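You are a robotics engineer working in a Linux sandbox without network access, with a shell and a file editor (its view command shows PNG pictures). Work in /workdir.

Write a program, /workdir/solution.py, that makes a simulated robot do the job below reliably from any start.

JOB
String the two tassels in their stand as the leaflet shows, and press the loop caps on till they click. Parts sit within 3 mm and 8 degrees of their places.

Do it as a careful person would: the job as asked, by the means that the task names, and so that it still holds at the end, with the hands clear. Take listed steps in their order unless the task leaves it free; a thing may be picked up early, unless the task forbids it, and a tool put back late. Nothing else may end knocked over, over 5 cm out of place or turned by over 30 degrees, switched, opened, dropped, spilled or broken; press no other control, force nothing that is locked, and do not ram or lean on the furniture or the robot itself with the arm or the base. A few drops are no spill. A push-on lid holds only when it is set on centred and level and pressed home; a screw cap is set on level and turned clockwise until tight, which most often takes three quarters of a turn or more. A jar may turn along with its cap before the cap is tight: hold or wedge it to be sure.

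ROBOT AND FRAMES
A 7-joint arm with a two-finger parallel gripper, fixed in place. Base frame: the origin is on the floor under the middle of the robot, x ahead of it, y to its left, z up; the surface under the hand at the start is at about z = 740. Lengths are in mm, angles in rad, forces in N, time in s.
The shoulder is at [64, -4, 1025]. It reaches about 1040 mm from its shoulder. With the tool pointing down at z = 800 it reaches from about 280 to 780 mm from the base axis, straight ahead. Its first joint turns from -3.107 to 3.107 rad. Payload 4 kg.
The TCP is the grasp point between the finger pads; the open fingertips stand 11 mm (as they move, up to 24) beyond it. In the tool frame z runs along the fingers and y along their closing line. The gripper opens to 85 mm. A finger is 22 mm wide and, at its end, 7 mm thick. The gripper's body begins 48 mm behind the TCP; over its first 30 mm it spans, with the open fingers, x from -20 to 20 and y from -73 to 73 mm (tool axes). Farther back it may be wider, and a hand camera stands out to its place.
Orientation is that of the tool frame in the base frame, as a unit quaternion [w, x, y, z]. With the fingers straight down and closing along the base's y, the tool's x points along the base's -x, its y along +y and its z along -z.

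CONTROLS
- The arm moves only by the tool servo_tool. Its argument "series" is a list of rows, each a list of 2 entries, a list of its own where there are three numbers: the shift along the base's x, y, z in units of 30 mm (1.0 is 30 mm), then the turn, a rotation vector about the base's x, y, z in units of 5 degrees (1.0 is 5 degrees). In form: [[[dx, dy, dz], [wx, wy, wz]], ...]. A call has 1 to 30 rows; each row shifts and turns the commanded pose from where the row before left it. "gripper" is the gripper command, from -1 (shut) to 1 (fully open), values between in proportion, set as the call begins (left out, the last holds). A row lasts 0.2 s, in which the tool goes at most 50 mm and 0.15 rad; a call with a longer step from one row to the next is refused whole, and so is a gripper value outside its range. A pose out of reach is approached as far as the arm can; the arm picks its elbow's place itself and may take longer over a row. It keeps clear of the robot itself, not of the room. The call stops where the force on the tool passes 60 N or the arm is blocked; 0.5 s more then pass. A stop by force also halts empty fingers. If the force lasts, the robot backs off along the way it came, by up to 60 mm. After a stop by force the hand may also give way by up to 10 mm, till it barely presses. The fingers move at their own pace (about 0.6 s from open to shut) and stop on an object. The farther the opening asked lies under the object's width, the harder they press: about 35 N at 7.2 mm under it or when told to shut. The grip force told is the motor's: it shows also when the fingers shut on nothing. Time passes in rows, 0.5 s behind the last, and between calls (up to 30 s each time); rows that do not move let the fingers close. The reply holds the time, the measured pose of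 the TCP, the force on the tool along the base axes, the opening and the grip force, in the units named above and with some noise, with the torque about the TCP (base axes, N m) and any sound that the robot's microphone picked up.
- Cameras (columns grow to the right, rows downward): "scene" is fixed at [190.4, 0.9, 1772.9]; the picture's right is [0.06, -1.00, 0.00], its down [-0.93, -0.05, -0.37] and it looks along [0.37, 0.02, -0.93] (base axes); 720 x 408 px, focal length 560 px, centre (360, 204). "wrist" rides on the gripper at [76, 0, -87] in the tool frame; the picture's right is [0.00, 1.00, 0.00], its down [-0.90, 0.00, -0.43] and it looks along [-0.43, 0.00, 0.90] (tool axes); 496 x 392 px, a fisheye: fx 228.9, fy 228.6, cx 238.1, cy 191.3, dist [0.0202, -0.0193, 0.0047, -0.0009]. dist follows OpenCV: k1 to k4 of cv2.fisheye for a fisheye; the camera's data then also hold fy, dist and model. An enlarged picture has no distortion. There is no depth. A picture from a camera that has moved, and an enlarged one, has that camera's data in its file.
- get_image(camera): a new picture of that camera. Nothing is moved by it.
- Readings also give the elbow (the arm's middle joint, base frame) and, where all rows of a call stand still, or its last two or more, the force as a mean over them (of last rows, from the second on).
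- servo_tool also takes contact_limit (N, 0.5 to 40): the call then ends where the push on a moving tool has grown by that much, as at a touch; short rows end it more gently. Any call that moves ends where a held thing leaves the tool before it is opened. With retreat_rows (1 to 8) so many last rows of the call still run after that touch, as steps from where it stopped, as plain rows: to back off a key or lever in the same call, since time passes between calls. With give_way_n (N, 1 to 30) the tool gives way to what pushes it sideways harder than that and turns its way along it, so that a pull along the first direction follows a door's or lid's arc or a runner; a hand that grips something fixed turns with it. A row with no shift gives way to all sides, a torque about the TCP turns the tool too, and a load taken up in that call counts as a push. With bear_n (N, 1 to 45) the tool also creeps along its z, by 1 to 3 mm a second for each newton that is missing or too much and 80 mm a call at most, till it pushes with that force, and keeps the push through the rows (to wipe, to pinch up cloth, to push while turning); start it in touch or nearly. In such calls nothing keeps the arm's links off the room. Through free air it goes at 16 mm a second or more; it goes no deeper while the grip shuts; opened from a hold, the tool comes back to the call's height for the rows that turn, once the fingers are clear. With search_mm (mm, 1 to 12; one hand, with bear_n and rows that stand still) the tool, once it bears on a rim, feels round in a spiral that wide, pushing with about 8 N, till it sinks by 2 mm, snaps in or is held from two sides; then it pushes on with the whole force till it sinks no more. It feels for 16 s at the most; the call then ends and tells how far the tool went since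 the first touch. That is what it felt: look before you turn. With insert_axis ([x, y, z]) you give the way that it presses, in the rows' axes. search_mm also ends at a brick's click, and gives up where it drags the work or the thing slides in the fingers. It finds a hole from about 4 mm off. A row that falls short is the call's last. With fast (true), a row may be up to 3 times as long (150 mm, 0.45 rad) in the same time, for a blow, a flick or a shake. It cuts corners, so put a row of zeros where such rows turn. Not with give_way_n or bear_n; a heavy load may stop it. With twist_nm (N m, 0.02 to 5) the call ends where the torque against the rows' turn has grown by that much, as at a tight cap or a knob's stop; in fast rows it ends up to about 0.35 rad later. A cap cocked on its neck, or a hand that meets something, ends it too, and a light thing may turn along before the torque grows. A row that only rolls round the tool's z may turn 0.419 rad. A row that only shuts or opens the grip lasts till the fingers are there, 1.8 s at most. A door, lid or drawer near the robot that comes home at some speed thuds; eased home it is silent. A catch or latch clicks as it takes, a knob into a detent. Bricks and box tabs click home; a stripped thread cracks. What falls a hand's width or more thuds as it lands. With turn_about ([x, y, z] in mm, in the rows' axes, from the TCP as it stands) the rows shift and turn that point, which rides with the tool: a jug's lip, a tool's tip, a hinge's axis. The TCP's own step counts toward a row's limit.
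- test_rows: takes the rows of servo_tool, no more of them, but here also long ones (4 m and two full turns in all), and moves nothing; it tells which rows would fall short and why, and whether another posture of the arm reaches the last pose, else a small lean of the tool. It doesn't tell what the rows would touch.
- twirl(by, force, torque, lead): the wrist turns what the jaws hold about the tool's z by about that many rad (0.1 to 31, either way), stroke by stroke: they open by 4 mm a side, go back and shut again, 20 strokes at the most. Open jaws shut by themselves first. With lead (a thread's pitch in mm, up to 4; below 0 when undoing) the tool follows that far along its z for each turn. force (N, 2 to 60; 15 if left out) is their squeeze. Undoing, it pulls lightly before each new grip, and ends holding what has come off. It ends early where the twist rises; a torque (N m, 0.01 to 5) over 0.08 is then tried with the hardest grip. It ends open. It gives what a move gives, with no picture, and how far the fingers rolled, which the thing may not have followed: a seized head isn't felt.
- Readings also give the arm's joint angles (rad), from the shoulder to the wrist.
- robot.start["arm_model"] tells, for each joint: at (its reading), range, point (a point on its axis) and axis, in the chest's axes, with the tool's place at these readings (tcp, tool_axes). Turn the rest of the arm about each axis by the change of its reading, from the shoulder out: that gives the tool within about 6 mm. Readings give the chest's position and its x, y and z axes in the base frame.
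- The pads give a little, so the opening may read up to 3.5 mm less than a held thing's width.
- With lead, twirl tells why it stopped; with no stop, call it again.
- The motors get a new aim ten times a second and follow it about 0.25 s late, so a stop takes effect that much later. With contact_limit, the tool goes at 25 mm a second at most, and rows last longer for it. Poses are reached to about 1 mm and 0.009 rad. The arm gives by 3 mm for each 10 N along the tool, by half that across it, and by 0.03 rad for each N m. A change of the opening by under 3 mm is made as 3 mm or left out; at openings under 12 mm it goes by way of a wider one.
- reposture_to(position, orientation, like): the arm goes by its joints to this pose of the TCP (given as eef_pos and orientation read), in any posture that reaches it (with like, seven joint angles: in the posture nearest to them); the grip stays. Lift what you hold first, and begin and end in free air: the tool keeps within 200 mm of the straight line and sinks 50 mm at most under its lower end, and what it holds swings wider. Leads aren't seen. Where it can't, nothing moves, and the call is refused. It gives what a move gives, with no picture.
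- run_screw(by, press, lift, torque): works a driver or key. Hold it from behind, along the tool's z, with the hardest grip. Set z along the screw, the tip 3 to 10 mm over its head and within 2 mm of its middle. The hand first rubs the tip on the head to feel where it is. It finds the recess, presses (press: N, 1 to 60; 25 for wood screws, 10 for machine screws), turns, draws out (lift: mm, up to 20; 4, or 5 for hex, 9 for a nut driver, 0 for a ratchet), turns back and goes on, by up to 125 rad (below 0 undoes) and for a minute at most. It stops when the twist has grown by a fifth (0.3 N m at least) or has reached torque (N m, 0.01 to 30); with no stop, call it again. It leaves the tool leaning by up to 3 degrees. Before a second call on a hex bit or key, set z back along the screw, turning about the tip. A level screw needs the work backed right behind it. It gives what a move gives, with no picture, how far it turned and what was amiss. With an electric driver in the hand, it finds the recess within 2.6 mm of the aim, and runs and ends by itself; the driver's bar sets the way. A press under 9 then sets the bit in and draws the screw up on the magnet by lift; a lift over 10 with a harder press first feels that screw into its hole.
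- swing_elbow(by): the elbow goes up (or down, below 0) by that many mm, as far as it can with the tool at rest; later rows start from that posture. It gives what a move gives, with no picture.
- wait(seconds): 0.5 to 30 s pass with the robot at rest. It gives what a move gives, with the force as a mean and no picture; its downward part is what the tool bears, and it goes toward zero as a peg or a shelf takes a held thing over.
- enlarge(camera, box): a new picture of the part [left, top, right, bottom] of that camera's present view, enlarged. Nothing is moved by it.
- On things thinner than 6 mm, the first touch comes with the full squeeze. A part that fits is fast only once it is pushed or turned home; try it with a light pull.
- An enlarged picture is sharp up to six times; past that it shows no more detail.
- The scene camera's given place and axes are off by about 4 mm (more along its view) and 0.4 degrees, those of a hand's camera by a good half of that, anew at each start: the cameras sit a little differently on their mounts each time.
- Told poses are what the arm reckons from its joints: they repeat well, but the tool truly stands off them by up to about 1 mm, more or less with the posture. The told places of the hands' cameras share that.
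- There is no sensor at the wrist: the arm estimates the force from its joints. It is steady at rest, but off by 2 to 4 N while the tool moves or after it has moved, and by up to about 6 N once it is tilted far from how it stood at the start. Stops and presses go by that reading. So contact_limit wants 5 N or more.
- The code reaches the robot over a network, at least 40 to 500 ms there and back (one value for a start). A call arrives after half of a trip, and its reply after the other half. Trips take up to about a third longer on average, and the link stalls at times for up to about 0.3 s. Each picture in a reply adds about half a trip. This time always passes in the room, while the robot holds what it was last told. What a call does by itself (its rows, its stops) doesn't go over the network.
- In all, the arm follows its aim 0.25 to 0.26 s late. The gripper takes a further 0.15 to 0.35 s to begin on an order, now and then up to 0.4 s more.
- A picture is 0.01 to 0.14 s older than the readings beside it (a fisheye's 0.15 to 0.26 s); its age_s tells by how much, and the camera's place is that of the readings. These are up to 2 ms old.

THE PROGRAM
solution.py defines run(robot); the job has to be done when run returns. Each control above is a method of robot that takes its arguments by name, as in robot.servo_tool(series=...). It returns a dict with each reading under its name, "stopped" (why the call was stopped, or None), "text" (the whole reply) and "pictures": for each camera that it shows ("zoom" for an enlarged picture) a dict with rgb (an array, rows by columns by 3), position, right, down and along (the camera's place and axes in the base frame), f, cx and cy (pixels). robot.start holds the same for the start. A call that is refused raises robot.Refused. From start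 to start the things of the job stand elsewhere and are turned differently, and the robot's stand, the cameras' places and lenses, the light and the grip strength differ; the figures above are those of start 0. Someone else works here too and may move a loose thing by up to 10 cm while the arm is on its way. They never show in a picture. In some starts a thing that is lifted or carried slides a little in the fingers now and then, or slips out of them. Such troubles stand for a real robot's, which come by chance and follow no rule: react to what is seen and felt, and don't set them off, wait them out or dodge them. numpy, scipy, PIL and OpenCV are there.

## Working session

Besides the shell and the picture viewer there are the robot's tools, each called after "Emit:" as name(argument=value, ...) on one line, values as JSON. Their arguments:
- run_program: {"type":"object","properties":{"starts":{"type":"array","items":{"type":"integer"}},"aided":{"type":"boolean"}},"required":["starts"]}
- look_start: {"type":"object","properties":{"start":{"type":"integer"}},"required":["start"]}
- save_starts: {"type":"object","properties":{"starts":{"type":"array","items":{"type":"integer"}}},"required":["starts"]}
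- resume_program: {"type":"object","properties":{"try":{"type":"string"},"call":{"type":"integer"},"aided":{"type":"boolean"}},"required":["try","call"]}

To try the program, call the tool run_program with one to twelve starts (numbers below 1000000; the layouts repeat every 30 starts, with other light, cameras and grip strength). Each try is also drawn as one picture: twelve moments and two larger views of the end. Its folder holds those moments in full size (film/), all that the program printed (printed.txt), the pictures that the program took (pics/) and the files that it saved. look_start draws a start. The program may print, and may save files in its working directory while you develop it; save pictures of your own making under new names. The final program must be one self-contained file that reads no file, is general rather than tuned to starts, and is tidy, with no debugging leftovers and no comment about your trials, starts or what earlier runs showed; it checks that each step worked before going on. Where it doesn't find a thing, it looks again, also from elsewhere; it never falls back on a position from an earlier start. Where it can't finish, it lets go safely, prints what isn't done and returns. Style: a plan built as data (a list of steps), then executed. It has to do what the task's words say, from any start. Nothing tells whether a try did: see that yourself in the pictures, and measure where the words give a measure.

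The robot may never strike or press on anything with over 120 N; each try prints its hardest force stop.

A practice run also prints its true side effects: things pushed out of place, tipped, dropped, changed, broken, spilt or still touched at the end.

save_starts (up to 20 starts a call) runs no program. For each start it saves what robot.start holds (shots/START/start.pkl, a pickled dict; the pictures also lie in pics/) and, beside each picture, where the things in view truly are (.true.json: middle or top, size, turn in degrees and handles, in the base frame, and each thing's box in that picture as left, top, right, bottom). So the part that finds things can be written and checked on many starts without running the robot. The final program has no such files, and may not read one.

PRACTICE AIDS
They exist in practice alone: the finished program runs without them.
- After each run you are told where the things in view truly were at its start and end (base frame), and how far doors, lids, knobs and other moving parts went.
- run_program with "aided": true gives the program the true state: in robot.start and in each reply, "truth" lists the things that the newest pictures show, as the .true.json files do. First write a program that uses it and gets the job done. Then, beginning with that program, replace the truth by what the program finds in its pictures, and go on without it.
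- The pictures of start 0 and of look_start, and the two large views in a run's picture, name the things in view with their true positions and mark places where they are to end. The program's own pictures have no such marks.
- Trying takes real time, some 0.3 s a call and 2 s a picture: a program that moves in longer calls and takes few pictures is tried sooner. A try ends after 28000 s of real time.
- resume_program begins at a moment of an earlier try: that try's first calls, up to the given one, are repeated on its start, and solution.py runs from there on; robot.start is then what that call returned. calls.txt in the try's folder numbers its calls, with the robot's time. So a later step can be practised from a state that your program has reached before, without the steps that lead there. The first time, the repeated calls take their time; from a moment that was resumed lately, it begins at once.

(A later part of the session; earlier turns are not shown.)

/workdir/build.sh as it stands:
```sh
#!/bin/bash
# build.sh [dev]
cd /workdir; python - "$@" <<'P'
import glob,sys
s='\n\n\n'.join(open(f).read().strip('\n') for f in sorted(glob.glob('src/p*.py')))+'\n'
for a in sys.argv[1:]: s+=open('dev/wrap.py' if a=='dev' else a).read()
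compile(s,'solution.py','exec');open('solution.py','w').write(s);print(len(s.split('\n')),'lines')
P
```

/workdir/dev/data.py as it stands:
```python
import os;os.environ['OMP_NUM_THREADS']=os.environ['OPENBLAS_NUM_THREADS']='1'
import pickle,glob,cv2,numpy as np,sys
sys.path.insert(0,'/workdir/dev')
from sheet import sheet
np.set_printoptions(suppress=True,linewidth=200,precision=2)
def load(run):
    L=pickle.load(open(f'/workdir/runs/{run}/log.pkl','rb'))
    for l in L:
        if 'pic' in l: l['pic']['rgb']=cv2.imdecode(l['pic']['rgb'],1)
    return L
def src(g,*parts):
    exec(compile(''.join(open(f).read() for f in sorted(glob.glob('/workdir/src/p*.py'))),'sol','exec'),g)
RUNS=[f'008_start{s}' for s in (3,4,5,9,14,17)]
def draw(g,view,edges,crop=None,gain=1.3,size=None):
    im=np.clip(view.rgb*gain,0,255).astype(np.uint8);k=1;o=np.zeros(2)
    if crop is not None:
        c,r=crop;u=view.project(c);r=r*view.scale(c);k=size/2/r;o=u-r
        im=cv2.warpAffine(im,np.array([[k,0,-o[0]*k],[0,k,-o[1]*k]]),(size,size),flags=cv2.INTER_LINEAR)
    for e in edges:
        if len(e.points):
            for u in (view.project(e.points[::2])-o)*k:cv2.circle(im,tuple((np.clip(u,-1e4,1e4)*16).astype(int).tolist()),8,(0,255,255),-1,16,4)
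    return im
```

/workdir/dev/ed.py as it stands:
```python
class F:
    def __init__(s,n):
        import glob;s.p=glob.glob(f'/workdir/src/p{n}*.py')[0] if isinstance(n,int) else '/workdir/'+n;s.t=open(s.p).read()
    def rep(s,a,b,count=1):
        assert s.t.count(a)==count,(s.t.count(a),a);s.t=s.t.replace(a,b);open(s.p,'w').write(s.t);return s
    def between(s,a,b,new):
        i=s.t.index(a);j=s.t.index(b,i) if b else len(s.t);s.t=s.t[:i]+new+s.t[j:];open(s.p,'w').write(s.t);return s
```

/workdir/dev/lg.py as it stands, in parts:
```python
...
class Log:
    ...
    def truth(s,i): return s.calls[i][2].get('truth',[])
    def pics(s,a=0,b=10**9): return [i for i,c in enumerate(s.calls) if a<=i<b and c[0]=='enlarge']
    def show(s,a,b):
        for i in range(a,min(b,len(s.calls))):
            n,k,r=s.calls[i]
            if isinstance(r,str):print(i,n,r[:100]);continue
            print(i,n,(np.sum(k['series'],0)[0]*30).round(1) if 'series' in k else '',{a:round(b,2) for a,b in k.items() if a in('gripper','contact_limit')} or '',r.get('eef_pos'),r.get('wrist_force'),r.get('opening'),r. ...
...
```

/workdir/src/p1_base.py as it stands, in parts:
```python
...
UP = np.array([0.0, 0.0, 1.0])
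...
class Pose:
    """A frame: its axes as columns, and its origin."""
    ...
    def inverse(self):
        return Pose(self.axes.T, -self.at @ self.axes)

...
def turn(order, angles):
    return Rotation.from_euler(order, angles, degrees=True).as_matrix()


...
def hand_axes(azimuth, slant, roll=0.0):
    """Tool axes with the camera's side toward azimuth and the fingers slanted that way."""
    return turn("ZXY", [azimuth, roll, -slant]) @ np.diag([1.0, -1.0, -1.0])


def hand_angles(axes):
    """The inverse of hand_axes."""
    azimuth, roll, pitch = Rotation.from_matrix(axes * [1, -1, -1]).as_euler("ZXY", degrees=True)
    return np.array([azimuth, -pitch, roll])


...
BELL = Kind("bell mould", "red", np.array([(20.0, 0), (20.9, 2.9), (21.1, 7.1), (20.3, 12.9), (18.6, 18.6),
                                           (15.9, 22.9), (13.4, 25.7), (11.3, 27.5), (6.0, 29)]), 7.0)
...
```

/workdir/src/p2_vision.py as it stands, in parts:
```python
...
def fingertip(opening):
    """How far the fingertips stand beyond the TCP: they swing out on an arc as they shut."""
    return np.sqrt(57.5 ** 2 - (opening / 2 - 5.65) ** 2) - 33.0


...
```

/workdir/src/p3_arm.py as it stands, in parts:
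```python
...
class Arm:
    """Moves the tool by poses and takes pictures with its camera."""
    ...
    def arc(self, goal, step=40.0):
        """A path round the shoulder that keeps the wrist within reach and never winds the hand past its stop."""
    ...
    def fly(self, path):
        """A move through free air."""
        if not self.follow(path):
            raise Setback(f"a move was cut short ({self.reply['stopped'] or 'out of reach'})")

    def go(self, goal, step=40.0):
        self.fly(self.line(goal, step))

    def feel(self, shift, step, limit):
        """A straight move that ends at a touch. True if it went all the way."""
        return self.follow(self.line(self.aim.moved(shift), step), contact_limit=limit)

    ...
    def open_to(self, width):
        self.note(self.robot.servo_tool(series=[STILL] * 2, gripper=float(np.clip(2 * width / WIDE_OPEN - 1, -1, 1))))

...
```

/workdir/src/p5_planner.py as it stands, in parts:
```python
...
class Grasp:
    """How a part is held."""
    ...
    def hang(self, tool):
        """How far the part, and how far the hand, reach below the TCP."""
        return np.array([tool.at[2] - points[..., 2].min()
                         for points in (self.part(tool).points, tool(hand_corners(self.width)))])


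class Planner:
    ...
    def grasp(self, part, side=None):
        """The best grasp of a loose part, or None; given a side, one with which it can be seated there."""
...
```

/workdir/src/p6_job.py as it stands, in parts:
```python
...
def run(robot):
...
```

```bash
cd /workdir/dev; timeout 200 python - <<'E'
from lg import *
L=Log('022_start93');L.show(408,420)
print()
L=Log('022_start92')
import subprocess;print(subprocess.run("sed -n 14,40p ../runs/022_start92/trace.txt|cut -c1-230",shell=True,capture_output=True,text=True).stdout)
L=Log('022_start91');print(subprocess.run("sed -n '80,96p;196,210p' ../runs/022_start91/trace.txt|cut -c1-230",shell=True,capture_output=True,text=True).stdout)
L.show(464,484)
for i in L.pics(464,545): print(i,[(t['centre'],t['tilt']) for t in L.truth(i) if t['name']=='bell mould'])
E
```

```text
408 servo_tool [73.6 -7.1  1.8]  [412.8, -404.1, 1016.5] [-2.3, -0.5, 1.1] 42.4 0.1  
409 servo_tool [  -0.    -0.1 -224.2]  [413.5, -404.7, 793.8] [-1.8, -1.0, 1.7] 42.4 0.1  
410 wait   [413.6, -404.9, 793.9] [-1.9, -0.7, 1.5] 42.4 0.0  
411 enlarge   None None None None  
412 servo_tool [-0.5  0.1  0. ]  [412.1, -404.6, 793.0] [-1.6, -0.9, 1.6] 42.4 0.0  
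413 servo_tool [  0.    0.  -25.7] {'contact_limit': 8.0} [412.6, -404.5, 767.3] [-3.2, -0.1, 2.6] 42.4 0.1  
414 servo_tool [0. 0. 0.]  [412.5, -404.4, 767.3] [-3.0, 0.0, 2.7] 42.4 0.1  
415 servo_tool [0. 0. 0.] {'gripper': -0.57} [412.5, -404.4, 767.3] [-3.0, 0.0, 2.7] 28.8 34.7  
416 servo_tool [ 0.   0.  25.7]  [412.4, -404.1, 792.5] [-2.3, 0.0, 0.0] 28.8 0.3  
417 wait   [412.4, -404.1, 792.3] [-2.3, 0.0, 0.1] 28.4 34.8  
418 servo_tool [  0.    0.  224.8]  [412.3, -404.2, 1017.9] [-2.4, -0.5, 0.7] 28.4 35.0  
419 test_rows [ 156.3  373.4 -107.5]  None None None None  

95   inspect ok [-0.5 -0.2 -1. ] tilt 0.1 twist 2.2 err [ 0.4  0.5 -1. ] tilt 0 yaw -176.0 m 0.87
95 STEP stand a skirt in the right socket t 102.0 16
104   measure [  44.7 -185.3   35. ] tilt 0 err [ 0.   0.6 -0. ] tilt 0 yaw -136.0 m 0.91
104   grasp phi 56.0 spot [ 0.  0. -8.] hand [-0.1 56.   0. ] t 0.3 m 0.0
117   pick open 44.5 shift [ 0.4 -0.  -0. ] m 0.92
117   low_way n 29 z [858, 858, 858, 858, 903, 903] t 0.1 m 0.0
127   look_at_held slid [0.4 0.1 0.2] turned [ 0.  -0.4  0. ] err [0.9 0.8 0.4] tilt 0 yaw -69.0 m 0.91
127   locate_socket [ -0.3 -64.6  38. ] m 0.95
134   line_up [ 0.5  0.6 21.5] hand [67.2 56.4 -0. ] j [-0.8  0.9 -0.7  2.1  2.1 -0.5 -0.6] F [-0.6, 1.3, -1.8] m 0.95
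135   stopped servo_tool stopped in row 7: the force on the tool changed by as much as was asked; the commanded pose now lies on the ro [518.7, 109.4, 841.3] [-1.2, 0.3, -2.2]
136   stopped servo_tool stopped in row 3: the force on the tool changed by as much as was asked; the commanded pose now lies on the ro [518.6, 109.3, 841.3] [-1.6, 0.7, -2.1]
136   lower [-0.3 -0.1 12.3] F [-1.6, 0.7, -2.1] m 0.0
138   low_way n 5 z [1050] t 0.0 m 0.0
148   look_at_held slid [-9.2 -0.4  6.4] turned [-0.1  0.  -0. ] err [-0.3  0.5  1.2] tilt 0 yaw -69.0 m 0.93
148   locate_socket [ -0.3 -64.8  38.2] m 0.97
155   line_up [ 0.7  0.1 21.1] hand [67.2 56.4  0. ] j [-0.8  0.9 -0.7  2.1  2.  -0.5 -0.6] F [-0.9, 0.4, -3.4] m 0.97
156   lower [ 0.6 -0.6  7.4] F [-0.1, 0.1, -3.7] m 0.0
157   lower [ 0.6 -0.5  1.8] F [-0.3, 0.7, -3.4] m 0.0
165   reposture [ 0.4  0.1  0.   1.6  0.   1.2 -0.1]
172   inspect ok [ 0.6 -0.3 -1.3] tilt 0.2 twist 20.0 err [ 0.5  0.4 -1.3] tilt 0 yaw -69.0 m 0.87
172 STEP string the left ruff t 199.5 15
181   measure [-44.6 336.3   6.5] tilt 0 err [-0.4  1.1  0.5] tilt 0 yaw 109.0 m 1.0
181   grasp phi 38.0 spot [-7.5 -0.  -4. ] hand [46. 38.  0.] t 0.0 m 0.0
192   pick open 51.1 shift [-0.  -0.2  1.9] m 1.0
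192   low_way n 23 z [819, 819, 855, 945, 981] t 0.0 m 0.0
202   look_at_held slid [-1.2 -0.3 -0.7] turned [ 0.5 -5.1  0.5] err [0.4 0.4 0.2] tilt 2 yaw 94.0 m 0.99
202   locate_stem [ -0.1  64.3 202.9] m 0.98

407   grasp phi 140.0 spot [-3.5 -0.  -7. ] hand [28.6 23.7 18.1] t 1.3 m 0.0
421   pick open 40.0 shift [ 0.7 -1.   0.9] m 0.94
421   grasp phi 80.0 spot [-6. -0. -7.] hand [  3.3 -10.    0. ] t 0.1 m 0.0
421   low_way n 29 z [832, 904, 985, 1003, 1030, 1030] t 0.1 m 0.0
429   lay_down [ -91.3 -179.4   25.1] m 0.0
433   reposture [-0.3  0.3  0.   1.3  0.   1.3 -0.1]
442   measure None m 0.0
451   measure [ -67.7 -176.    14.1] tilt 179 err [-0.7  1.4  0.1] tilt 180 yaw 118.0 m 0.99
451   grasp None m 0.0
451   grasp phi 134.1 spot [-0. -0. -8.] hand [-114.5  -46.     0.8] t 0.5 m 0.0
464   pick open 41.6 shift [ 0.2 -1.3  0.1] m 0.92
464   grasp phi 80.0 spot [-6.  0. -7.] hand [  1.8 -10.1   0. ] t 0.2 m 0.0
464   low_way n 57 z [827, 829, 830, 832, 832, 832, 832, 832, 832, 832, 832, 832] t 0.1 m 0.0
473   lay_down [ -92.5 -180.    22. ] m 0.0
482   measure None m 0.0
491   reposture [ 0.4  0.  -0.2  1.5  0.   1.4 -0. ]
539   FAIL line_up no bell mould is within the hand's reach [0.93, 0.93, 0.94, 0.99, 0.92, 0.92]
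1001   lower [ 0.4 -0.6  0.8] F [-3.6, -0.5, 0.1] m 0.0
1012   inspect ok [-0.7 -1.1 -0.7] tilt 0.3 twist -0.3 err [-0.6  0.3 -1.2] tilt 0 yaw -160.0 m 1.0
1012 STEP string the right small bead t 1287.8 3
1021   measure [  45.2 -258.     8. ] tilt 0 err [-0.6  1.5 -0. ] tilt 0 yaw -24.0 m 1.0
1021   grasp phi 38.0 spot [-6.5  0.  -5. ] hand [-26.7  38.   -0. ] t 0.0 m 0.0
1036   pick open 20.0 shift [ 0.1 -1.1 -0.5] m 0.99
1036   low_way n 22 z [822, 858, 930, 993, 1011] t 0.1 m 0.0
1046   look_at_held slid [-0.  -0.2  0.6] turned [-0.5 -0.8 -0.4] err [-0.   0.2 -0.9] tilt 0 yaw -14.0 m 0.96
1046   locate_stem [ -0.5 -65.5 202.4] m 1.0
1053   line_up [-0.3 -0.1 28.6] hand [-15.9  38.8   0.6] j [ 0.   0.2  0.3  2.1 -0.5  0.2  0.4] F [-0.2, 1.4, 0.3] m 1.0
1054   stopped servo_tool stopped in row 7: the force on the tool changed by as much as was asked; the commanded pose now lies on the ro [565.5, -128.6, 975.8] [-1.1, 0.7, 0.4]
1055   stopped servo_tool stopped in row 4: the force on the tool changed by as much as was asked; the commanded pose now lies on the ro [565.6, -128.4, 975.6] [0.2, -1.5, 1.2]
1055   lower [ 0.5 -0.  21.3] F [0.2, -1.5, 1.2] m 0.0
1057   low_way n 4 z [1018] t 0.0 m 0.0
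1067   look_at_held slid [-1.9  0.1 -3.6] turned [ -0.6 -17.8  -0.1] err [-0.6 -0.2 -3.4] tilt 1 yaw -15.0 m 0.99

464 test_rows [-37.8   6.1 -38.7]  None None None None  
465 servo_tool [-20.    3.1  12.9]  [565.1, -247.8, 833.0] [-0.7, 0.7, 0.3] 41.6 44.9  
466 servo_tool [-17.9   3.1   0. ]  [546.3, -245.4, 832.8] [-1.7, -0.9, -2.2] 41.6 44.9  
467 servo_tool [0.  0.  0.8]  [546.2, -245.2, 833.5] [-0.6, -1.4, -1.2] 41.6 44.9  
468 servo_tool [  0.    0.  -52.4] {'contact_limit': 6.0} [546.7, -245.5, 781.3] [-0.4, -0.7, 0.1] 41.6 44.4  
469 servo_tool [0. 0. 0.] {'gripper': 0.28} [546.6, -245.3, 781.3] [-0.3, -0.8, 0.3] 54.4 0.0  
470 servo_tool [ 0.   0.  52.4]  [545.9, -245.7, 834.1] [-0.3, 0.3, 0.0] 54.4 0.1  
471 servo_tool [  0.    0.  187.9]  [546.4, -245.5, 1022.3] [-0.6, 0.0, -0.8] 54.4 0.0  
472 servo_tool [0. 0. 0.] {'gripper': 1.0} [546.1, -245.5, 1021.9] [-0.9, -0.1, -0.1] 85.1 0.0  
473 test_rows [-14.2  70.4  -6.3]  None None None None  
474 servo_tool [-14.2  70.4  -6.3]  [532.0, -174.7, 1015.4] [1.3, 0.6, -1.7] 85.1 0.0  
475 wait   [532.1, -174.7, 1015.2] [1.0, 0.2, -1.5] 85.1 0.0  
476 enlarge   None None None None  
477 servo_tool [-43.6 -90.    0. ]  [488.0, -264.6, 1015.2] [1.3, -0.3, -0.5] 85.1 0.0  
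478 wait   [488.2, -264.9, 1014.5] [-0.9, -0.1, 0.5] 85.1 0.0  
479 enlarge   None None None None  
480 wait   [488.2, -264.9, 1014.6] [-0.9, 0.0, 0.6] 85.1 0.1  
481 enlarge   None None None None  
482 servo_tool [ 0.   0.  69.8]  [488.1, -265.0, 1085.3] [0.3, 0.1, -1.0] 85.1 0.2  
483 test_rows [129.1 205.6   0. ]  None None None None  
476 [([590.0, -243.0, 763.0], 180), ([573.0, 0.0, 868.0], 0)]
479 [([590.0, -243.0, 763.0], 180), ([573.0, 0.0, 868.0], 0)]
481 [([590.0, -243.0, 763.0], 180), ([573.0, 0.0, 868.0], 0)]
486 [([590.0, -243.0, 763.0], 180), ([573.0, 0.0, 868.0], 0)]
494 [([590.0, -243.0, 763.0], 180), ([573.0, 0.0, 868.0], 0)]
498 [([590.0, -243.0, 763.0], 180), ([573.0, 0.0, 868.0], 0)]
502 [([590.0, -243.0, 763.0], 180), ([573.0, 0.0, 868.0], 0)]
506 [([590.0, -243.0, 763.0], 180), ([573.0, 0.0, 868.0], 0)]
510 [([590.0, -243.0, 763.0], 180), ([573.0, 0.0, 868.0], 0)]
514 [([590.0, -243.0, 763.0], 180), ([573.0, 0.0, 868.0], 0)]
518 [([590.0, -243.0, 763.0], 180), ([573.0, 0.0, 868.0], 0)]
522 [([590.0, -243.0, 763.0], 180), ([573.0, 0.0, 868.0], 0)]
526 [([590.0, -243.0, 763.0], 180), ([573.0, 0.0, 868.0], 0)]
530 [([590.0, -243.0, 763.0], 180), ([573.0, 0.0, 868.0], 0)]
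534 [([590.0, -243.0, 763.0], 180), ([573.0, 0.0, 868.0], 0)]
538 [([590.0, -243.0, 763.0], 180), ([573.0, 0.0, 868.0], 0)]
544 [([590.0, -243.0, 763.0], 180), ([573.0, 0.0, 868.0], 0)]
```

```bash
cd /workdir; grep -hE 'measure \[.*tilt [0-9]+ err' runs/0{12,13,14,15,16,17,18,19,20,21,22}_*/trace.txt /dev/null -H | grep -vE 'tilt 0 err.* tilt (0|1|179|180) ' | cut -c1-170 | head -70; echo; grep -c . runs/02[12]_*/printed.txt | head -40
```

```text
runs/012_start10/trace.txt:278   measure [-174.2  295.7    9.2] tilt 16 err [-1.1  0.1 -0.8] tilt 16 yaw -49.0 m 0.88
runs/012_start10/trace.txt:845   measure [ 69.7 338.6   8.1] tilt 90 err [-0.6  0.4  0.1] tilt 90 yaw -91.0 m 1.0
runs/012_start10/trace.txt:939   measure [-103.3 -254.1    8.1] tilt 90 err [-0.3  0.2  0.2] tilt 90 yaw -132.0 m 1.0
runs/012_start11/trace.txt:779   measure [-189.4  238.5   -0.8] tilt 90 err [-0.7 -0.6  0.2] tilt 90 yaw 89.0 m 1.0
runs/012_start11/trace.txt:875   measure [-206.2 -206.4   -0.8] tilt 90 err [-0.5 -1.   0.2] tilt 90 yaw 108.0 m 0.82
runs/012_start12/trace.txt:246   measure [-138.2  434.5    4.2] tilt 25 err [-1.6 -1.2 -0.8] tilt 23 yaw 178.0 m 1.0
runs/012_start12/trace.txt:923   measure [ 49.4 260.    8.1] tilt 90 err [-1.4 -0.6  0.1] tilt 90 yaw -178.0 m 0.89
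runs/012_start12/trace.txt:955   measure [  24.6 -268.3    8.2] tilt 90 err [-2.1  1.8  0.2] tilt 90 yaw -19.0 m 0.89
runs/012_start12/trace.txt:1055   measure [ 55.6 222.2   8.1] tilt 90 err [-1.3  0.   0.1] tilt 90 yaw -174.0 m 0.86
runs/012_start13/trace.txt:624   measure [-116.4  433.3    5.1] tilt 1 err [-0.1  1.1  1.1] tilt 0 yaw -52.0 m 0.99
runs/012_start13/trace.txt:779   measure [-194.9  247.6   -0.8] tilt 90 err [0.6 1.8 0.2] tilt 90 yaw -78.0 m 0.98
runs/012_start13/trace.txt:818   measure [119.4 -81.2   8.1] tilt 90 err [1.9 0.9 0.1] tilt 90 yaw -157.0 m 0.89
runs/012_start14/trace.txt:794   measure [-183.2  141.6   -0.8] tilt 90 err [-0.6  0.9  0.2] tilt 90 yaw -76.0 m 0.83
runs/012_start14/trace.txt:890   measure [95.  37.6  8.2] tilt 90 err [-0.5  0.9  0.1] tilt 90 yaw -177.0 m 1.0
runs/012_start15/trace.txt:762   measure [ 36.9 283.8   8.2] tilt 90 err [0.5 1.  0.2] tilt 90 yaw -93.0 m 0.99
runs/012_start15/trace.txt:852   measure [-145.7 -212.4   10.1] tilt 95 err [0.8 0.2 1.6] tilt 90 yaw -81.0 m 0.83
runs/012_start16/trace.txt:313   measure [-167.5  415.6   12.9] tilt 23 err [-0.2  0.1  0.9] tilt 23 yaw -44.0 m 0.99
runs/012_start16/trace.txt:772   measure [ 47.1 310.5   8.2] tilt 90 err [0.  0.7 0.2] tilt 90 yaw -161.0 m 0.85
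runs/012_start16/trace.txt:871   measure [  14.  -391.2    8.2] tilt 90 err [-0.7  0.1  0.2] tilt 90 yaw 114.0 m 0.91
runs/012_start17/trace.txt:755   measure [-154.4  108.     7.3] tilt 90 err [-0.4  1.4 -0.6] tilt 90 yaw -111.0 m 0.99
runs/012_start17/trace.txt:844   measure [-176.7 -158.     2.3] tilt 97 err [0.4 0.7 1.4] tilt 86 yaw 124.0 m 0.7
runs/012_start18/trace.txt:823   measure [107.2  63.5   8.2] tilt 90 err [-0.8 -1.   0.1] tilt 90 yaw -7.0 m 0.83
runs/012_start18/trace.txt:919   measure [-126.   402.7    8.2] tilt 90 err [ 1.  -0.6  0.2] tilt 90 yaw -148.0 m 0.88
runs/012_start6/trace.txt:764   measure [-22.6 181.1   8.2] tilt 90 err [ 0.5 -1.   0.2] tilt 90 yaw -4.0 m 0.86
runs/012_start6/trace.txt:875   measure [114.5 -99.3   8.1] tilt 90 err [ 0.7 -1.3  0.1] tilt 90 yaw -122.0 m 0.99
runs/012_start6/trace.txt:983   measure [-225.3    6.7   -0.9] tilt 90 err [ 1.  -1.   0.1] tilt 92 yaw -160.0 m 0.88
runs/012_start7/trace.txt:788   measure [87.5 17.9  8.2] tilt 90 err [-0.3 -0.1  0.2] tilt 90 yaw 14.0 m 0.9
runs/012_start7/trace.txt:880   measure [-92.2 324.3   8.1] tilt 90 err [ 0.5 -0.7  0.1] tilt 90 yaw 45.0 m 0.99
runs/012_start7/trace.txt:921   measure [-74.4 334.8   8.2] tilt 90 err [-1.1 -0.3  1.2] tilt 108 yaw 59.0 m 0.95
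runs/012_start8/trace.txt:654   measure [ 61.7 429.4   9.2] tilt 1 err [0.  1.2 1.2] tilt 0 yaw 161.0 m 1.0
runs/012_start8/trace.txt:756   measure [-36.2 148.4   8.1] tilt 90 err [0.6 0.5 0.1] tilt 90 yaw 77.0 m 0.99
runs/012_start8/trace.txt:843   measure [-102.4 -336.2    8.1] tilt 90 err [1.1 0.4 0.1] tilt 90 yaw 18.0 m 0.86
runs/013_start12/trace.txt:205   measure [-138.2  434.8    5.3] tilt 26 err [-1.2 -1.1  0.3] tilt 23 yaw 178.0 m 1.0
runs/013_start12/trace.txt:820   measure [ 49.3 260.4   8.4] tilt 90 err [-1.1 -0.5  0.4] tilt 90 yaw -178.0 m 0.88
runs/013_start12/trace.txt:917   measure [  24.6 -268.7    8.5] tilt 90 err [-1.7  1.3  0.5] tilt 90 yaw -19.0 m 0.82
runs/014_start0/trace.txt:762   measure [-103.4  247.1    8.5] tilt 90 err [-1.2  1.4  0.5] tilt 90 yaw 13.0 m 0.93
runs/014_start0/trace.txt:857   measure [ 111.3 -219.1    8.4] tilt 90 err [-0.4  1.2  0.4] tilt 90 yaw 40.0 m 0.98
runs/014_start13/trace.txt:612   measure [-288.2 -216.8    7.3] tilt 82 err [ 2.1 -0.   1.3] tilt 83 yaw -53.0 m 0.98
runs/014_start13/trace.txt:721   measure [-116.1  433.     5.6] tilt 11 err [-0.1  1.1  1.6] tilt 0 yaw -52.0 m 1.0
runs/014_start13/trace.txt:872   measure [-194.8  247.2   -0.5] tilt 90 err [0.5 1.6 0.5] tilt 90 yaw -78.0 m 0.96
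runs/014_start13/trace.txt:965   measure [119.3 -81.4   8.4] tilt 90 err [1.6 1.  0.4] tilt 90 yaw -157.0 m 0.9
runs/014_start19/trace.txt:797   measure [-195.2  267.7   -0.5] tilt 90 err [-2.  -1.   0.5] tilt 90 yaw -33.0 m 0.99
runs/014_start19/trace.txt:886   measure [-182.3 -200.5   -0.6] tilt 90 err [-1.4 -0.   0.4] tilt 90 yaw 83.0 m 0.99
runs/014_start2/trace.txt:831   measure [ -33.6 -225.4    8.4] tilt 90 err [0.3 0.1 0.4] tilt 90 yaw -112.0 m 0.99
runs/014_start2/trace.txt:929   measure [-40.7 411.3   8.4] tilt 90 err [-1.   0.1  0.4] tilt 90 yaw -106.0 m 0.92
runs/014_start3/trace.txt:300   measure [-170.7 -160.7   10.4] tilt 18 err [-0.9  0.4 -0.6] tilt 18 yaw -102.0 m 0.91
runs/014_start3/trace.txt:808   measure [-74.3 351.    8.4] tilt 90 err [ 0.  -1.6  0.4] tilt 90 yaw 137.0 m 0.97
runs/014_start3/trace.txt:904   measure [  80.2 -203.4    8.5] tilt 90 err [-1.3 -0.5  0.4] tilt 90 yaw -18.0 m 0.94
runs/014_start30/trace.txt:822   measure [-103.6  245.8    8.5] tilt 90 err [-0.3  0.6  0.5] tilt 90 yaw 13.0 m 0.94
runs/014_start30/trace.txt:914   measure [ 111.5 -219.5    8.4] tilt 90 err [0.3 1.1 0.4] tilt 90 yaw 40.0 m 0.98
runs/014_start31/trace.txt:208   measure [-165.  -194.8    4.7] tilt 22 err [ 0.1  1.3 -0.3] tilt 21 yaw 29.0 m 1.0
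runs/014_start31/trace.txt:690   measure [-174.   296.4    1. ] tilt 85 err [-1.   1.4  0. ] tilt 84 yaw -75.0 m 1.0
runs/014_start31/trace.txt:799   measure [-28.5 143.6   8.4] tilt 90 err [-0.2  2.   0.4] tilt 90 yaw 107.0 m 1.0
runs/014_start31/trace.txt:838   measure [ -20.3 -134.8    8.4] tilt 90 err [0.2 0.9 0.4] tilt 90 yaw 117.0 m 0.94
runs/014_start31/trace.txt:927   measure [26.8 89.8  8.4] tilt 90 err [-0.1  1.6 -0.6] tilt 90 yaw -5.0 m 0.91
runs/014_start32/trace.txt:770   measure [ -33.8 -226.2    8.4] tilt 90 err [ 0.7 -0.8  0.4] tilt 90 yaw -112.0 m 0.98
runs/014_start32/trace.txt:861   measure [-40.3 411.5   8.4] tilt 90 err [1.7 0.1 0.4] tilt 90 yaw -106.0 m 0.95
runs/014_start33/trace.txt:290   measure [-171.3 -163.3   10.4] tilt 18 err [ 1.   0.8 -0.6] tilt 18 yaw -102.0 m 0.91
runs/014_start33/trace.txt:800   measure [-75.  349.3   8.5] tilt 90 err [ 0.9 -0.2  0.5] tilt 90 yaw 137.0 m 0.94
runs/014_start33/trace.txt:897   measure [  79.5 -205.8    8.4] tilt 90 err [0.6 0.5 0.4] tilt 90 yaw -18.0 m 0.89
runs/014_start4/trace.txt:529   measure [-223.1 -200.3    6.8] tilt 83 err [-1.1  1.   0.8] tilt 83 yaw -141.0 m 1.0
runs/014_start4/trace.txt:634   measure [-144.  -306.9    5.3] tilt 15 err [-1.   1.4  1.3] tilt 0 yaw -173.0 m 1.0
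runs/014_start4/trace.txt:804   measure [ 72.6 -68.8   8.4] tilt 90 err [-0.8  0.7  0.4] tilt 90 yaw 21.0 m 0.91
runs/014_start4/trace.txt:898   measure [-108.8  270.9    8.4] tilt 90 err [-0.8  0.2  0.4] tilt 90 yaw 164.0 m 0.97
runs/014_start5/trace.txt:839   measure [-175.   192.7   -0.5] tilt 90 err [-0.5  0.6  0.5] tilt 90 yaw -73.0 m 0.97
runs/014_start5/trace.txt:996   measure [  99.2 -102.8    8.4] tilt 90 err [-0.9 -0.5  0.4] tilt 90 yaw -2.0 m 0.89
runs/014_start9/trace.txt:51   measure [-222.9  429.5   13.2] tilt 94 err [-0.2  0.5  0.5] tilt 94 yaw -95.0 m 0.92
runs/014_start9/trace.txt:360   measure [-165.3  227.8    0.4] tilt 34 err [ 0.7 -1.  -0.6] tilt 30 yaw -126.0 m 0.99
runs/014_start9/trace.txt:583   measure [-163.5  139.8    0.2] tilt 42 err [ 0.3 -0.9 -0.8] tilt 44 yaw -90.0 m 1.0
runs/014_start9/trace.txt:795   measure [ 111.2 -113.8    8.4] tilt 90 err [-0.2 -1.3  0.4] tilt 90 yaw -111.0 m 0.99

runs/021_start40/printed.txt:1
runs/021_start61/printed.txt:3
runs/021_start63/printed.txt:1
runs/021_start64/printed.txt:4
runs/021_start65/printed.txt:3
runs/021_start66/printed.txt:1
runs/021_start67/printed.txt:1
runs/021_start68/printed.txt:3
runs/021_start69/printed.txt:3
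runs/021_start70/printed.txt:1
runs/021_start71/printed.txt:1
runs/021_start72/printed.txt:4
runs/022_start73/printed.txt:1
runs/022_start74/printed.txt:1
runs/022_start75/printed.txt:1
runs/022_start76/printed.txt:1
runs/022_start77/printed.txt:5
runs/022_start78/printed.txt:1
runs/022_start79/printed.txt:1
runs/022_start90/printed.txt:1
runs/022_start91/printed.txt:7
runs/022_start92/printed.txt:2
runs/022_start93/printed.txt:2
runs/022_start94/printed.txt:4grep: runs/018_*/trace.txt: No such file or directory
grep: runs/019_*/trace.txt: No such file or directory
grep: runs/020_*/trace.txt: No such file or directory
```

```bash
cd /workdir; for f in runs/0{12,13,14,15,16,17,18,19,20,21,22}_*/trace.txt; do awk -v f=$f '/STEP/{s=$0} /lay_down \[/{print f, s; print; n=2; next} n>0&&/measure/{print; n--}' $f 2>/dev/null; done | cut -c1-170
```

```text
runs/014_start2/trace.txt 920 STEP set the right loop cap on t 1226.0 2
983   lay_down [-282.2  313.6    1. ] m 0.0
992   measure [-283.9  310.4   -0.5] tilt 0 err [-0.2 -0.8 -0.2] tilt 0 yaw 105.0 m 0.78
runs/014_start5/trace.txt 273 STEP string the left bell mould t 327.0 12
304   lay_down [-288.8  241.     5.8] m 0.0
313   measure [-288.7  241.2    5.5] tilt 0 err [ 0.4  0.3 -0.5] tilt 0 yaw 129.0 m 1.0
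338   measure None m 0.0
runs/014_start9/trace.txt 877 STEP set the right loop cap on t 1422.6 1
911   lay_down [-105.2 -295.5    8.9] m 0.0
920   measure [-103.8 -295.4    8.5] tilt 90 err [-0.1 -1.1  0.5] tilt 90 yaw -37.0 m 0.91
946   measure None m 0.0
runs/015_start35/trace.txt 302 STEP string the left bell mould t 379.2 14
330   lay_down [-289.5  239.7    5.7] m 0.0
339   measure [-289.5  241.     5.5] tilt 0 err [-0.7  0.1 -0.5] tilt 0 yaw 129.0 m 1.0
385   measure [-115.6 -321.8   14.5] tilt 0 err [-0.9  0.9  0.5] tilt 0 yaw 166.0 m 1.0
runs/016_start32/trace.txt 965 STEP set the right loop cap on t 1168.4 1
1049   lay_down [-283.1  312.4    0.1] m 0.0
1058   measure [-284.8  307.9   -0.5] tilt 0 err [ 1.1 -0.4 -0.2] tilt 0 yaw 99.0 m 0.83
runs/017_start61/trace.txt 48 STEP stand a skirt in the left socket t 67.7 16
113   lay_down [-99.3 306.1  37.5] m 0.0
122   measure [-99. 303.  35.] tilt 0 err [-3.4  0.2 -0. ] tilt 0 yaw 82.0 m 0.89
175   measure [ 48.4 379.3  35. ] tilt 0 err [-4.5  1.3 -0. ] tilt 0 yaw -80.0 m 0.87
runs/021_start64/trace.txt 910 STEP set the right loop cap on t 1104.9 1
1037   lay_down [-287.7  304.6    1.8] m 0.0
1046   measure [-288.8  309.6   -0.3] tilt 109 err [-0.6 -0.7 -0.6] tilt 108 yaw 157.0 m 0.98
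runs/021_start65/trace.txt 299 STEP string the left bell mould t 432.2 12
332   lay_down [-290.   241.9    6.1] m 0.0
341   measure [-290.5  242.3    5.5] tilt 0 err [ 0.5  0.7 -0.5] tilt 0 yaw 128.0 m 1.0
394   measure [-118.  -323.7   14.5] tilt 0 err [ 0.5 -0.1  0.5] tilt 0 yaw 166.0 m 1.0
runs/021_start69/trace.txt 824 STEP set the left loop cap on t 1053.6 2
892   lay_down [-105.2 -294.8    8.5] m 0.0
901   measure [-104.7 -295.7    8.5] tilt 90 err [-0.6 -0.5  0.5] tilt 90 yaw -36.0 m 0.91
995   measure [  47.4 -106.5    8.4] tilt 90 err [-0.4 -1.5 -0.6] tilt 90 yaw 112.0 m 0.94
runs/022_start77/trace.txt 1017 STEP set the right loop cap on t 1198.8 1
1048   lay_down [-47.8 170.8   9.4] m 0.0
1057   measure [-47.2 170.9   8.4] tilt 90 err [ 0.8 -0.4  0.4] tilt 90 yaw -29.0 m 0.89
runs/022_start91/trace.txt 393 STEP string the right bell mould t 498.9 10
429   lay_down [ -91.3 -179.4   25.1] m 0.0
442   measure None m 0.0
451   measure [ -67.7 -176.    14.1] tilt 179 err [-0.7  1.4  0.1] tilt 180 yaw 118.0 m 0.99
runs/022_start91/trace.txt 393 STEP string the right bell mould t 498.9 10
473   lay_down [ -92.5 -180.    22. ] m 0.0
482   measure None m 0.0
562   measure [ -67.8 -176.8   14.8] tilt 178 err [-0.8  1.6  0.8] tilt 180 yaw -123.0 m 1.0
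runs/022_start91/trace.txt 1012 STEP string the right small bead t 1287.8 3
1077   lay_down [-101.5  303.9    8.6] m 0.0
1086   measure [-100.8  305.4    8. ] tilt 0 err [-1.3  0.7 -0. ] tilt 0 yaw 26.0 m 0.97
1138   measure [-28.4 143.1   8.4] tilt 90 err [-0.7  0.6  0.4] tilt 90 yaw 107.0 m 0.99
```

```bash
cd /workdir/dev; timeout 500 python - <<'E'
import pickle,glob,collections,numpy as np
for f in sorted(glob.glob('../runs/0[12]*/log.pkl')):
    try:d=pickle.load(open(f,'rb'))
    except Exception: continue
    if not isinstance(d,dict):continue
    c=collections.Counter()
    for n,k,r in d['calls']:
        if isinstance(r,dict) and n=='enlarge':
            for t in r.get('truth',[]):
                if t['name'] in('bell mould','tassel skirt') and t['tilt']>8 and t['centre'][2]<815: c[(t['name'],t['tilt'],tuple(t['centre']))]+=1
    for k,v in c.items():
        if v>=3: print(f[8:-8],k,v)
E
```

```text
010_start3 ('bell mould', 18, (486.0, -128.0, 760.0)) 59
010_start9 ('tassel skirt', 94, (329.0, 415.0, 758.0)) 14
012_start10 ('bell mould', 16, (433.0, 179.0, 759.0)) 56
012_start16 ('bell mould', 23, (490.0, 500.0, 761.0)) 59
014_start3 ('bell mould', 18, (486.0, -128.0, 760.0)) 61
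014_start33 ('bell mould', 18, (486.0, -128.0, 760.0)) 59
014_start9 ('tassel skirt', 94, (329.0, 415.0, 758.0)) 14
016_start39 ('tassel skirt', 94, (329.0, 415.0, 758.0)) 21
017_start40 ('bell mould', 16, (433.0, 179.0, 759.0)) 50
017_start46 ('bell mould', 23, (490.0, 500.0, 761.0)) 68
021_start40 ('bell mould', 16, (433.0, 179.0, 759.0)) 50
021_start63 ('bell mould', 18, (486.0, -128.0, 760.0)) 50
021_start69 ('tassel skirt', 94, (329.0, 415.0, 758.0)) 14
021_start70 ('bell mould', 16, (433.0, 179.0, 759.0)) 50
022_start76 ('bell mould', 23, (490.0, 500.0, 761.0)) 59
022_start91 ('bell mould', 115, (467.0, 123.0, 757.0)) 16
022_start91 ('bell mould', 180, (590.0, -242.0, 763.0)) 7
022_start91 ('bell mould', 180, (590.0, -243.0, 763.0)) 23
022_start93 ('bell mould', 18, (486.0, -128.0, 760.0)) 50
```

```bash
cd /workdir; ls dev dev/*.py | head -80; ls runs | grep -E '^0(18|19|20)'; ls runs/022_start91; sed -n '448,470p' runs/022_start91/calls.txt | cut -c1-150
```

```text
dev/c1.py
dev/collect.py
dev/data.py
dev/e1.py
dev/e2.py
dev/e3.py
dev/e4.py
dev/e5.py
dev/e6.py
dev/ed.py
dev/force.py
dev/lg.py
dev/lib0.py
dev/m1.py
dev/m2.py
dev/m3.py
dev/m4.py
dev/mk.py
dev/sheet.py
dev/t1.py
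dev/t10.py
dev/t11.py
dev/t12.py
dev/t13.py
dev/t14.py
dev/t15.py
dev/t16.py
dev/t17.py
dev/t18.py
dev/t19.py
dev/t2.py
dev/t20.py
dev/t21.py
dev/t22.py
dev/t23.py
dev/t24.py
dev/t25.py
dev/t26.py
dev/t3.py
dev/t4.py
dev/t5.py
dev/t6.py
dev/t7.py
dev/t8.py
dev/t9.py
dev/v1.py
dev/v2.py
dev/wrap.py
dev/x1.py

dev:
c1.py
collect.py
data.py
e1.py
e2.py
e3.py
e4.py
e5.py
e6.py
ed.py
force.py
lg.py
lib0.py
m1.py
m2.py
m3.py
m4.py
mk.py
mouths.pkl
o1
picks.pkl
sheet.py
smp
t1.py
t10.py
t11.py
t12.py
t13.py
t14.py
018_start40
019_start40
020_start40
calls.txt
film
film.png
log.pkl
pics
printed.txt
solution.py
trace.txt
448 569.8 s wait
449 570.0 s enlarge
450 571.2 s wait
451 571.3 s enlarge
452 573.6 s servo_tool
453 574.4 s servo_tool
454 574.5 s test_rows
455 578.4 s servo_tool
456 581.0 s servo_tool
457 582.1 s wait
458 582.2 s enlarge
459 583.2 s servo_tool
460 585.4 s servo_tool
461 586.2 s servo_tool
462 587.1 s servo_tool
463 588.5 s servo_tool
464 589.9 s servo_tool
465 590.4 s test_rows
466 597.0 s servo_tool
467 603.0 s servo_tool
468 603.9 s servo_tool
469 607.3 s servo_tool
470 608.7 s servo_tool
```

```bash
cd /workdir; cat > dev/x2.py <<'E'


def run(robot):
    np.set_printoptions(suppress=True,precision=1)
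    arm=Arm(robot)
    t=arm.pose
    waist=t((0,0,fingertip(42.2)-8))
    part=Pose(turn("X",180),waist+7*UP)
    g=Grasp(BELL,t.inverse()@part,42.2)
    print(hand_angles(t.axes),t.at)
    def truth():
        r=robot.get_image(camera="wrist")
        return [(x['centre'],x['tilt']) for x in r['truth'] if x['name']=='bell mould' and x['centre'][2]<850]
    for tilt in TILTS:
        slant=134-tilt
        tool=Pose(hand_axes(-23,slant),np.array([546.,-245,840]))
        arm.fly(arm.arc(tool,18))
        p,h=g.hang(tool)
        z=749+max(p+0.7,h+(6 if slant>60 else 1.2))
        arm.feel((z-arm.aim.at[2])*UP,4,6)
        print('tilt',tilt,g.part(tool).tilt,p,h,arm.reply['stopped'],truth())
        arm.open_to(54)
        robot.wait(seconds=3)
        T=truth();print('  after',T)
        if not T or abs(T[0][1]-tilt)>15: return
        arm.open_to(30)
        arm.go(tool,10)
TILTS=[128,120,112,136,144,100]
E
./build.sh dev/x2.py
```

```text
1725 lines
```

Emit:
resume_program(try="022_start91", call=464, aided=true)

```text
start 91: the program crashed; ended at 590 s after 0 calls; force stops 0; side effects: tassel bell0 is still touched; picture: runs/023_start91/film.png
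truly, at the start (base frame, mm): tassel skirt middle [705.0, 313.0, 841.0], turned -80.0 degrees; ruff middle [708.0, 79.0, 755.0], turned 155.0 degrees; bell mould middle [528.0, 135.0, 763.0], turned 28.0 degrees; collar middle [570.0, 307.0, 753.0], turned -108.0 degrees; ball mould middle [458.0, 145.0, 753.0], turned -22.0 degrees; disc bead middle [434.0, 68.0, 744.0], turned -73.0 degrees; small bead middle [484.0, 230.0, 750.0], turned -75.0 degrees; tassel skirt middle [719.0, -183.0, 841.0], turned 41.0 degrees; ruff middle [493.0, -261.0, 754.0], turned 29.0 degrees; bell mould middle [362.0, -289.0, 755.0], turned -117.0 degrees; collar middle [590.0, -345.0, 753.0], turned -28.0 degrees; ball mould middle [614.0, -469.0, 762.0], turned -3.0 degrees; disc bead middle [708.0, -404.0, 753.0], turned -109.0 degrees; small bead middle [703.0, -324.0, 757.0], turned -24.0 degrees; loop cap middle [636.0, 80.0, 757.0], turned 107.0 degrees; loop cap middle [644.0, -197.0, 757.0], turned 117.0 degrees
truly, at the end (base frame, mm): tassel skirt middle [573.0, -130.0, 861.0], turned -23.0 degrees; ruff middle [572.0, -1.0, 847.0], turned 145.0 degrees; bell mould middle [590.0, -242.0, 802.0], turned 118.0 degrees; collar middle [570.0, 307.0, 753.0], turned -108.0 degrees; ball mould middle [456.0, 156.0, 753.0], turned -29.0 degrees; disc bead middle [434.0, 68.0, 744.0], turned -73.0 degrees; small bead middle [484.0, 230.0, 750.0], turned -75.0 degrees; tassel skirt middle [573.0, -1.0, 861.0], turned 98.0 degrees; ruff middle [573.0, -130.0, 847.0], turned -172.0 degrees; bell mould middle [573.0, 0.0, 868.0], turned -126.0 degrees; collar middle [590.0, -345.0, 753.0], turned -28.0 degrees; ball mould middle [614.0, -469.0, 762.0], turned -3.0 degrees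; disc bead middle [708.0, -404.0, 753.0], turned -109.0 degrees; small bead middle [703.0, -324.0, 757.0], turned -24.0 degrees; loop cap middle [636.0, 80.0, 757.0], turned 107.0 degrees; loop cap middle [644.0, -197.0, 757.0], turned 117.0 degrees
Traceback (most recent call last):
  File "solution.py", line 1701, in run
    arm=Arm(robot)
  File "solution.py", line 702, in __init__
    self.lens = robot.start["pictures"]["wrist"]
                ~~~~~~~~~~~~~~~~~~~~~~~^^^^^^^^^
KeyError: 'wrist'
```

```bash
cd /workdir; python - <<'E'
s=open('dev/x2.py').read()
s=s.replace("    arm=Arm(robot)\n","    robot.start['pictures']=robot.get_image(camera='wrist')['pictures']\n    arm=Arm(robot)\n")
open('dev/x2.py','w').write(s)
E
./build.sh dev/x2.py
```

```text
1726 lines
```

Emit:
resume_program(try="022_start91", call=464, aided=true)

```text
start 91: the program ran to its end; ended at 649 s after 32 calls; force stops 0; side effects: none; picture: runs/024_start91/film.png
truly, at the start (base frame, mm): tassel skirt middle [705.0, 313.0, 841.0], turned -80.0 degrees; ruff middle [708.0, 79.0, 755.0], turned 155.0 degrees; bell mould middle [528.0, 135.0, 763.0], turned 28.0 degrees; collar middle [570.0, 307.0, 753.0], turned -108.0 degrees; ball mould middle [458.0, 145.0, 753.0], turned -22.0 degrees; disc bead middle [434.0, 68.0, 744.0], turned -73.0 degrees; small bead middle [484.0, 230.0, 750.0], turned -75.0 degrees; tassel skirt middle [719.0, -183.0, 841.0], turned 41.0 degrees; ruff middle [493.0, -261.0, 754.0], turned 29.0 degrees; bell mould middle [362.0, -289.0, 755.0], turned -117.0 degrees; collar middle [590.0, -345.0, 753.0], turned -28.0 degrees; ball mould middle [614.0, -469.0, 762.0], turned -3.0 degrees; disc bead middle [708.0,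 -404.0, 753.0], turned -109.0 degrees; small bead middle [703.0, -324.0, 757.0], turned -24.0 degrees; loop cap middle [636.0, 80.0, 757.0], turned 107.0 degrees; loop cap middle [644.0, -197.0, 757.0], turned 117.0 degrees
truly, at the end (base frame, mm): tassel skirt middle [573.0, -130.0, 861.0], turned -23.0 degrees; ruff middle [572.0, -1.0, 847.0], turned 145.0 degrees; bell mould middle [544.0, -243.0, 766.0], turned -130.0 degrees; collar middle [570.0, 307.0, 753.0], turned -108.0 degrees; ball mould middle [456.0, 156.0, 753.0], turned -29.0 degrees; tassel skirt middle [573.0, -1.0, 861.0], turned 98.0 degrees; ruff middle [573.0, -130.0, 847.0], turned -172.0 degrees; bell mould middle [573.0, 0.0, 868.0], turned -126.0 degrees; collar middle [590.0, -345.0, 753.0], turned -28.0 degrees; ball mould middle [614.0, -469.0, 762.0], turned -3.0 degrees; disc bead middle [708.0, -404.0, 753.0], turned -109.0 degrees; small bead middle [703.0, -324.0, 757.0], turned -24.0 degrees; loop cap middle [636.0, 80.0, 757.0], turned 107.0 degrees; loop cap middle [644.0, -197.0, 757.0], turned 117.0 degrees; tassel stand middle [574.0, -66.0, 768.0], turned -90.0 degrees; tassel work board middle [659.0, -66.0, 744.0], turned -90.0 degrees
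[-114.5  -45.7    0.6] [ 584.8 -250.8  819.6]
tilt 128 128.31305675965874 36.54727130038907 23.41262812576349 None [([554.0, -248.0, 768.0], 128)]
  after [([550.0, -246.0, 766.0], 115)]
tilt 120 120.3136589535242 35.7550626991125 24.38164230954328 None [([553.0, -247.0, 767.0], 108)]
  after [([555.0, -248.0, 766.0], 115)]
tilt 112 112.31416969996376 34.82991644775257 24.876095559474834 None [([557.0, -250.0, 767.0], 107)]
  after [([560.0, -251.0, 766.0], 115)]
tilt 136 136.31230412638047 37.0831843461616 22.755702694440515 stopped in row 14: the force on the tool changed by as much as was asked; the commanded pose now lies on the row's line, as far along as the tool got [([551.0, -246.0, 766.0], 140)]
  after [([544.0, -243.0, 766.0], 115)]
```

```bash
cd /workdir/dev; python - <<'E'
from ed import F
F(1).rep("""    roughness: float = 0.0      # how far its ribs stand out of the profile
""","""    roughness: float = 0.0      # how far its ribs stand out of the profile
    flank: float = 90.0         # its tilt when it lies on its side
""").rep("""(15.9, 22.9), (13.4, 25.7), (11.3, 27.5), (6.0, 29)]), 7.0)""","""(15.9, 22.9), (13.4, 25.7), (11.3, 27.5), (6.0, 29)]), 7.0, flank=118.0)""")
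F(5).rep("abs(tilt - 90) + 10","abs(tilt - grasp.kind.flank) + 10")
E
cat t12.py
```

```text
from lg import *
import time,collections
class R: pass
def world(f):
    m,st,P,S,start=pickle.load(open(f,'rb'));mat=Pose(*m);r=R();r.start=start;arm=Arm(r)
    b=Bench(mat,Pose(*st),mat@Pose(np.eye(3),np.array([rng.uniform(170,182),-15,-9.])));return arm,b
def lie(k,zone):
    h=rng.uniform(0,360)
    if k in(BALL,SMALL): t=rng.choice([0,90,rng.uniform(50,90)])
    elif k is CAP: t=rng.choice([0,90,90,90,108])
    elif k is BELL: t=rng.choice([0,180,100,130])
    elif k is SKIRT: t=rng.choice([0,94,94])
    else: t=0
    if zone=='gutter':
        if k in(CAP,SKIRT) and t: h=rng.choice([90,-90])+rng.normal()*8
        if k in(RUFF,COLLAR,DISC): t,h=rng.choice([5,20,50]),180
    if zone=='edge' and k in(RUFF,COLLAR,DISC): t,h=rng.choice([0,20,45]),180
    if zone=='edge' and k is CAP and rng.random()<.3: t,h=143,180
    return turn('ZYZ',[h,t,rng.uniform(0,360)])
def place(b,k,zone):
    ax=b.mat.axes@lie(k,zone);fr=b.stand if zone in('plate','beside') else b.mat
    a=rng.uniform(0,2*np.pi)
    p0,d=dict(gutter=((170,rng.uniform(-200,180)),(0,0)),edge=((-240,rng.uniform(-400,400)),(1,0)),plate=((rng.uniform(-33,33),rng.uniform(-25,25)),(0,0)),
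        beside=((150*np.cos(a),200*np.sin(a)),(-np.cos(a),-np.sin(a))),free=((rng.uniform(-380,140),rng.uniform(-560,560)),(0,0)))[zone]
    def drop(xy):
        p=Part(k,Pose(ax,fr((*xy,0))-ax@k.middle));P=p.points;l=b.leaflet.local(P);s=b.stand.local(P)
        g=np.maximum(b.level(P),np.where((l[:,0]>0)&(abs(l[:,1])<208),740+l[:,0]/np.tan(np.radians(33.5)),0))
        g=np.maximum(g,np.where(np.hypot(s[:,0],abs(s[:,1])-65)<33,900,0))
        return Part(k,p.pose.moved(UP*(g-P[:,2]).max()))
    p=drop(p0)
    if any(d):
        for s in range(200):
            q=drop(np.add(p0,np.multiply(d,s)))
            if q.middle[2]>p.middle[2]+.5: break
            p=q
    return p if p.middle[2]<850 else None
if __name__=='__main__':
  rng=np.random.default_rng(int(sys.argv[1]));F=sorted(glob.glob('smp/*.survey'));n=int(sys.argv[2])
  for zone in sys.argv[3:]:
    out=[]
    for k in KINDS:
        if k is SKIRT and zone=='plate': continue
        res='';T=0
        while len(res)<n:
            arm,b=world(rng.choice(F));side=int(rng.integers(2));i=KINDS.index(k)
            for s in(0,1):
                for kk in KINDS[:i+(s<side)]: b.tassels[s].append(Part(kk,b.seat(kk,s)))
            p=place(b,k,zone)
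            if p is None: continue
            b.note(p);pl=Planner(arm,b);t=time.time()
            res+='D' if pl.grasp(p,side) else 'd' if pl.grasp(p) else 'r' if hasattr(pl,'nudge') and pl.nudge(p) else '-';T=max(T,time.time()-t)
        out.append(f'{k.name[-9:]} {res} {T:.0f}s')
    print(zone,' | '.join(out),flush=True)
```

```bash
cd /workdir/dev; sed -i 's/t=rng.choice(\[0,180,100,130\])/t=rng.choice([0,180,115,115])/' t12.py; (timeout 550 python t12.py 1 8 free edge > /tmp/a.txt 2>&1 &  timeout 550 python t12.py 2 6 plate beside gutter > /tmp/b.txt 2>&1; wait); cat /tmp/a.txt /tmp/b.txt; cd ..; cat runs/0{14,17,21,22}_*/printed.txt | sed 's/.*: a move was cut short.*held thing left.*/DROP/' | sed 's/^[^:]*: //' | sort | uniq -c | sort -rn | head -20
```

```text
free sel skirt DDDDDDDD 1s | ruff DDDDDDDD 1s | ell mould dDDDdDDd 1s | collar DDDDDDDD 1s | all mould DDDDD-DD 1s | disc bead DDD-DDDD 7s | mall bead DDDDDDDD 1s | loop cap DDDDDDDD 0s
edge sel skirt DDDDDDDD 0s | ruff DDDDDDDD 0s | ell mould ddDDDDDD 3s | collar DDDDDDDD 1s | all mould DDDDDDDD 0s | disc bead DDDDDDDD 0s | mall bead DDDDDDDD 1s | loop cap DDDDdDDD 4s
plate ruff dd-d-- 8s | ell mould ----dd 4s | collar ------ 7s | all mould D--D-- 10s | disc bead ------ 7s | mall bead --d--- 9s | loop cap dD---- 9s
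beside sel skirt DDDDDD 2s | ruff dDDddD 4s | ell mould ddDddD 3s | collar -DD--D 5s | all mould DDDdDd 4s | disc bead DDD--D 4s | mall bead DDDdDD 2s | loop cap DD--d- 5s
gutter sel skirt --DD-D 1s | ruff DDDDDD 1s | ell mould ddDDdd 1s | collar DDDDDD 1s | all mould ddDDDD 2s | disc bead D-D-dd 2s | mall bead dddddd 2s | loop cap DDd-D- 3s
     45 Both tassels are strung, and both caps have clicked.
     29 DROP
     21 the arm finds no way to a pose
     20 a move was cut short (None)
     11 the ball mould is no longer where it was
      6 the ruff is no longer where it was
      6 the fingers did not close on the collar as expected
      4 the cap is not seen sitting as the leaflet shows
      4 the bell mould is no longer where it was
      3 the tassel skirt caught on its way in
      2 the collar has left the fingers
      1 the tassel skirt has left the fingers
      1 the small bead has turned in the fingers
      1 the small bead caught on its way in
      1 the loop cap is no longer where it was
      1 the loop cap has turned in the fingers
      1 the loop cap caught on its way in
      1 the disc bead is no longer where it was
      1 the disc bead has turned in the fingers
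      1 the collar is no longer where it was
```

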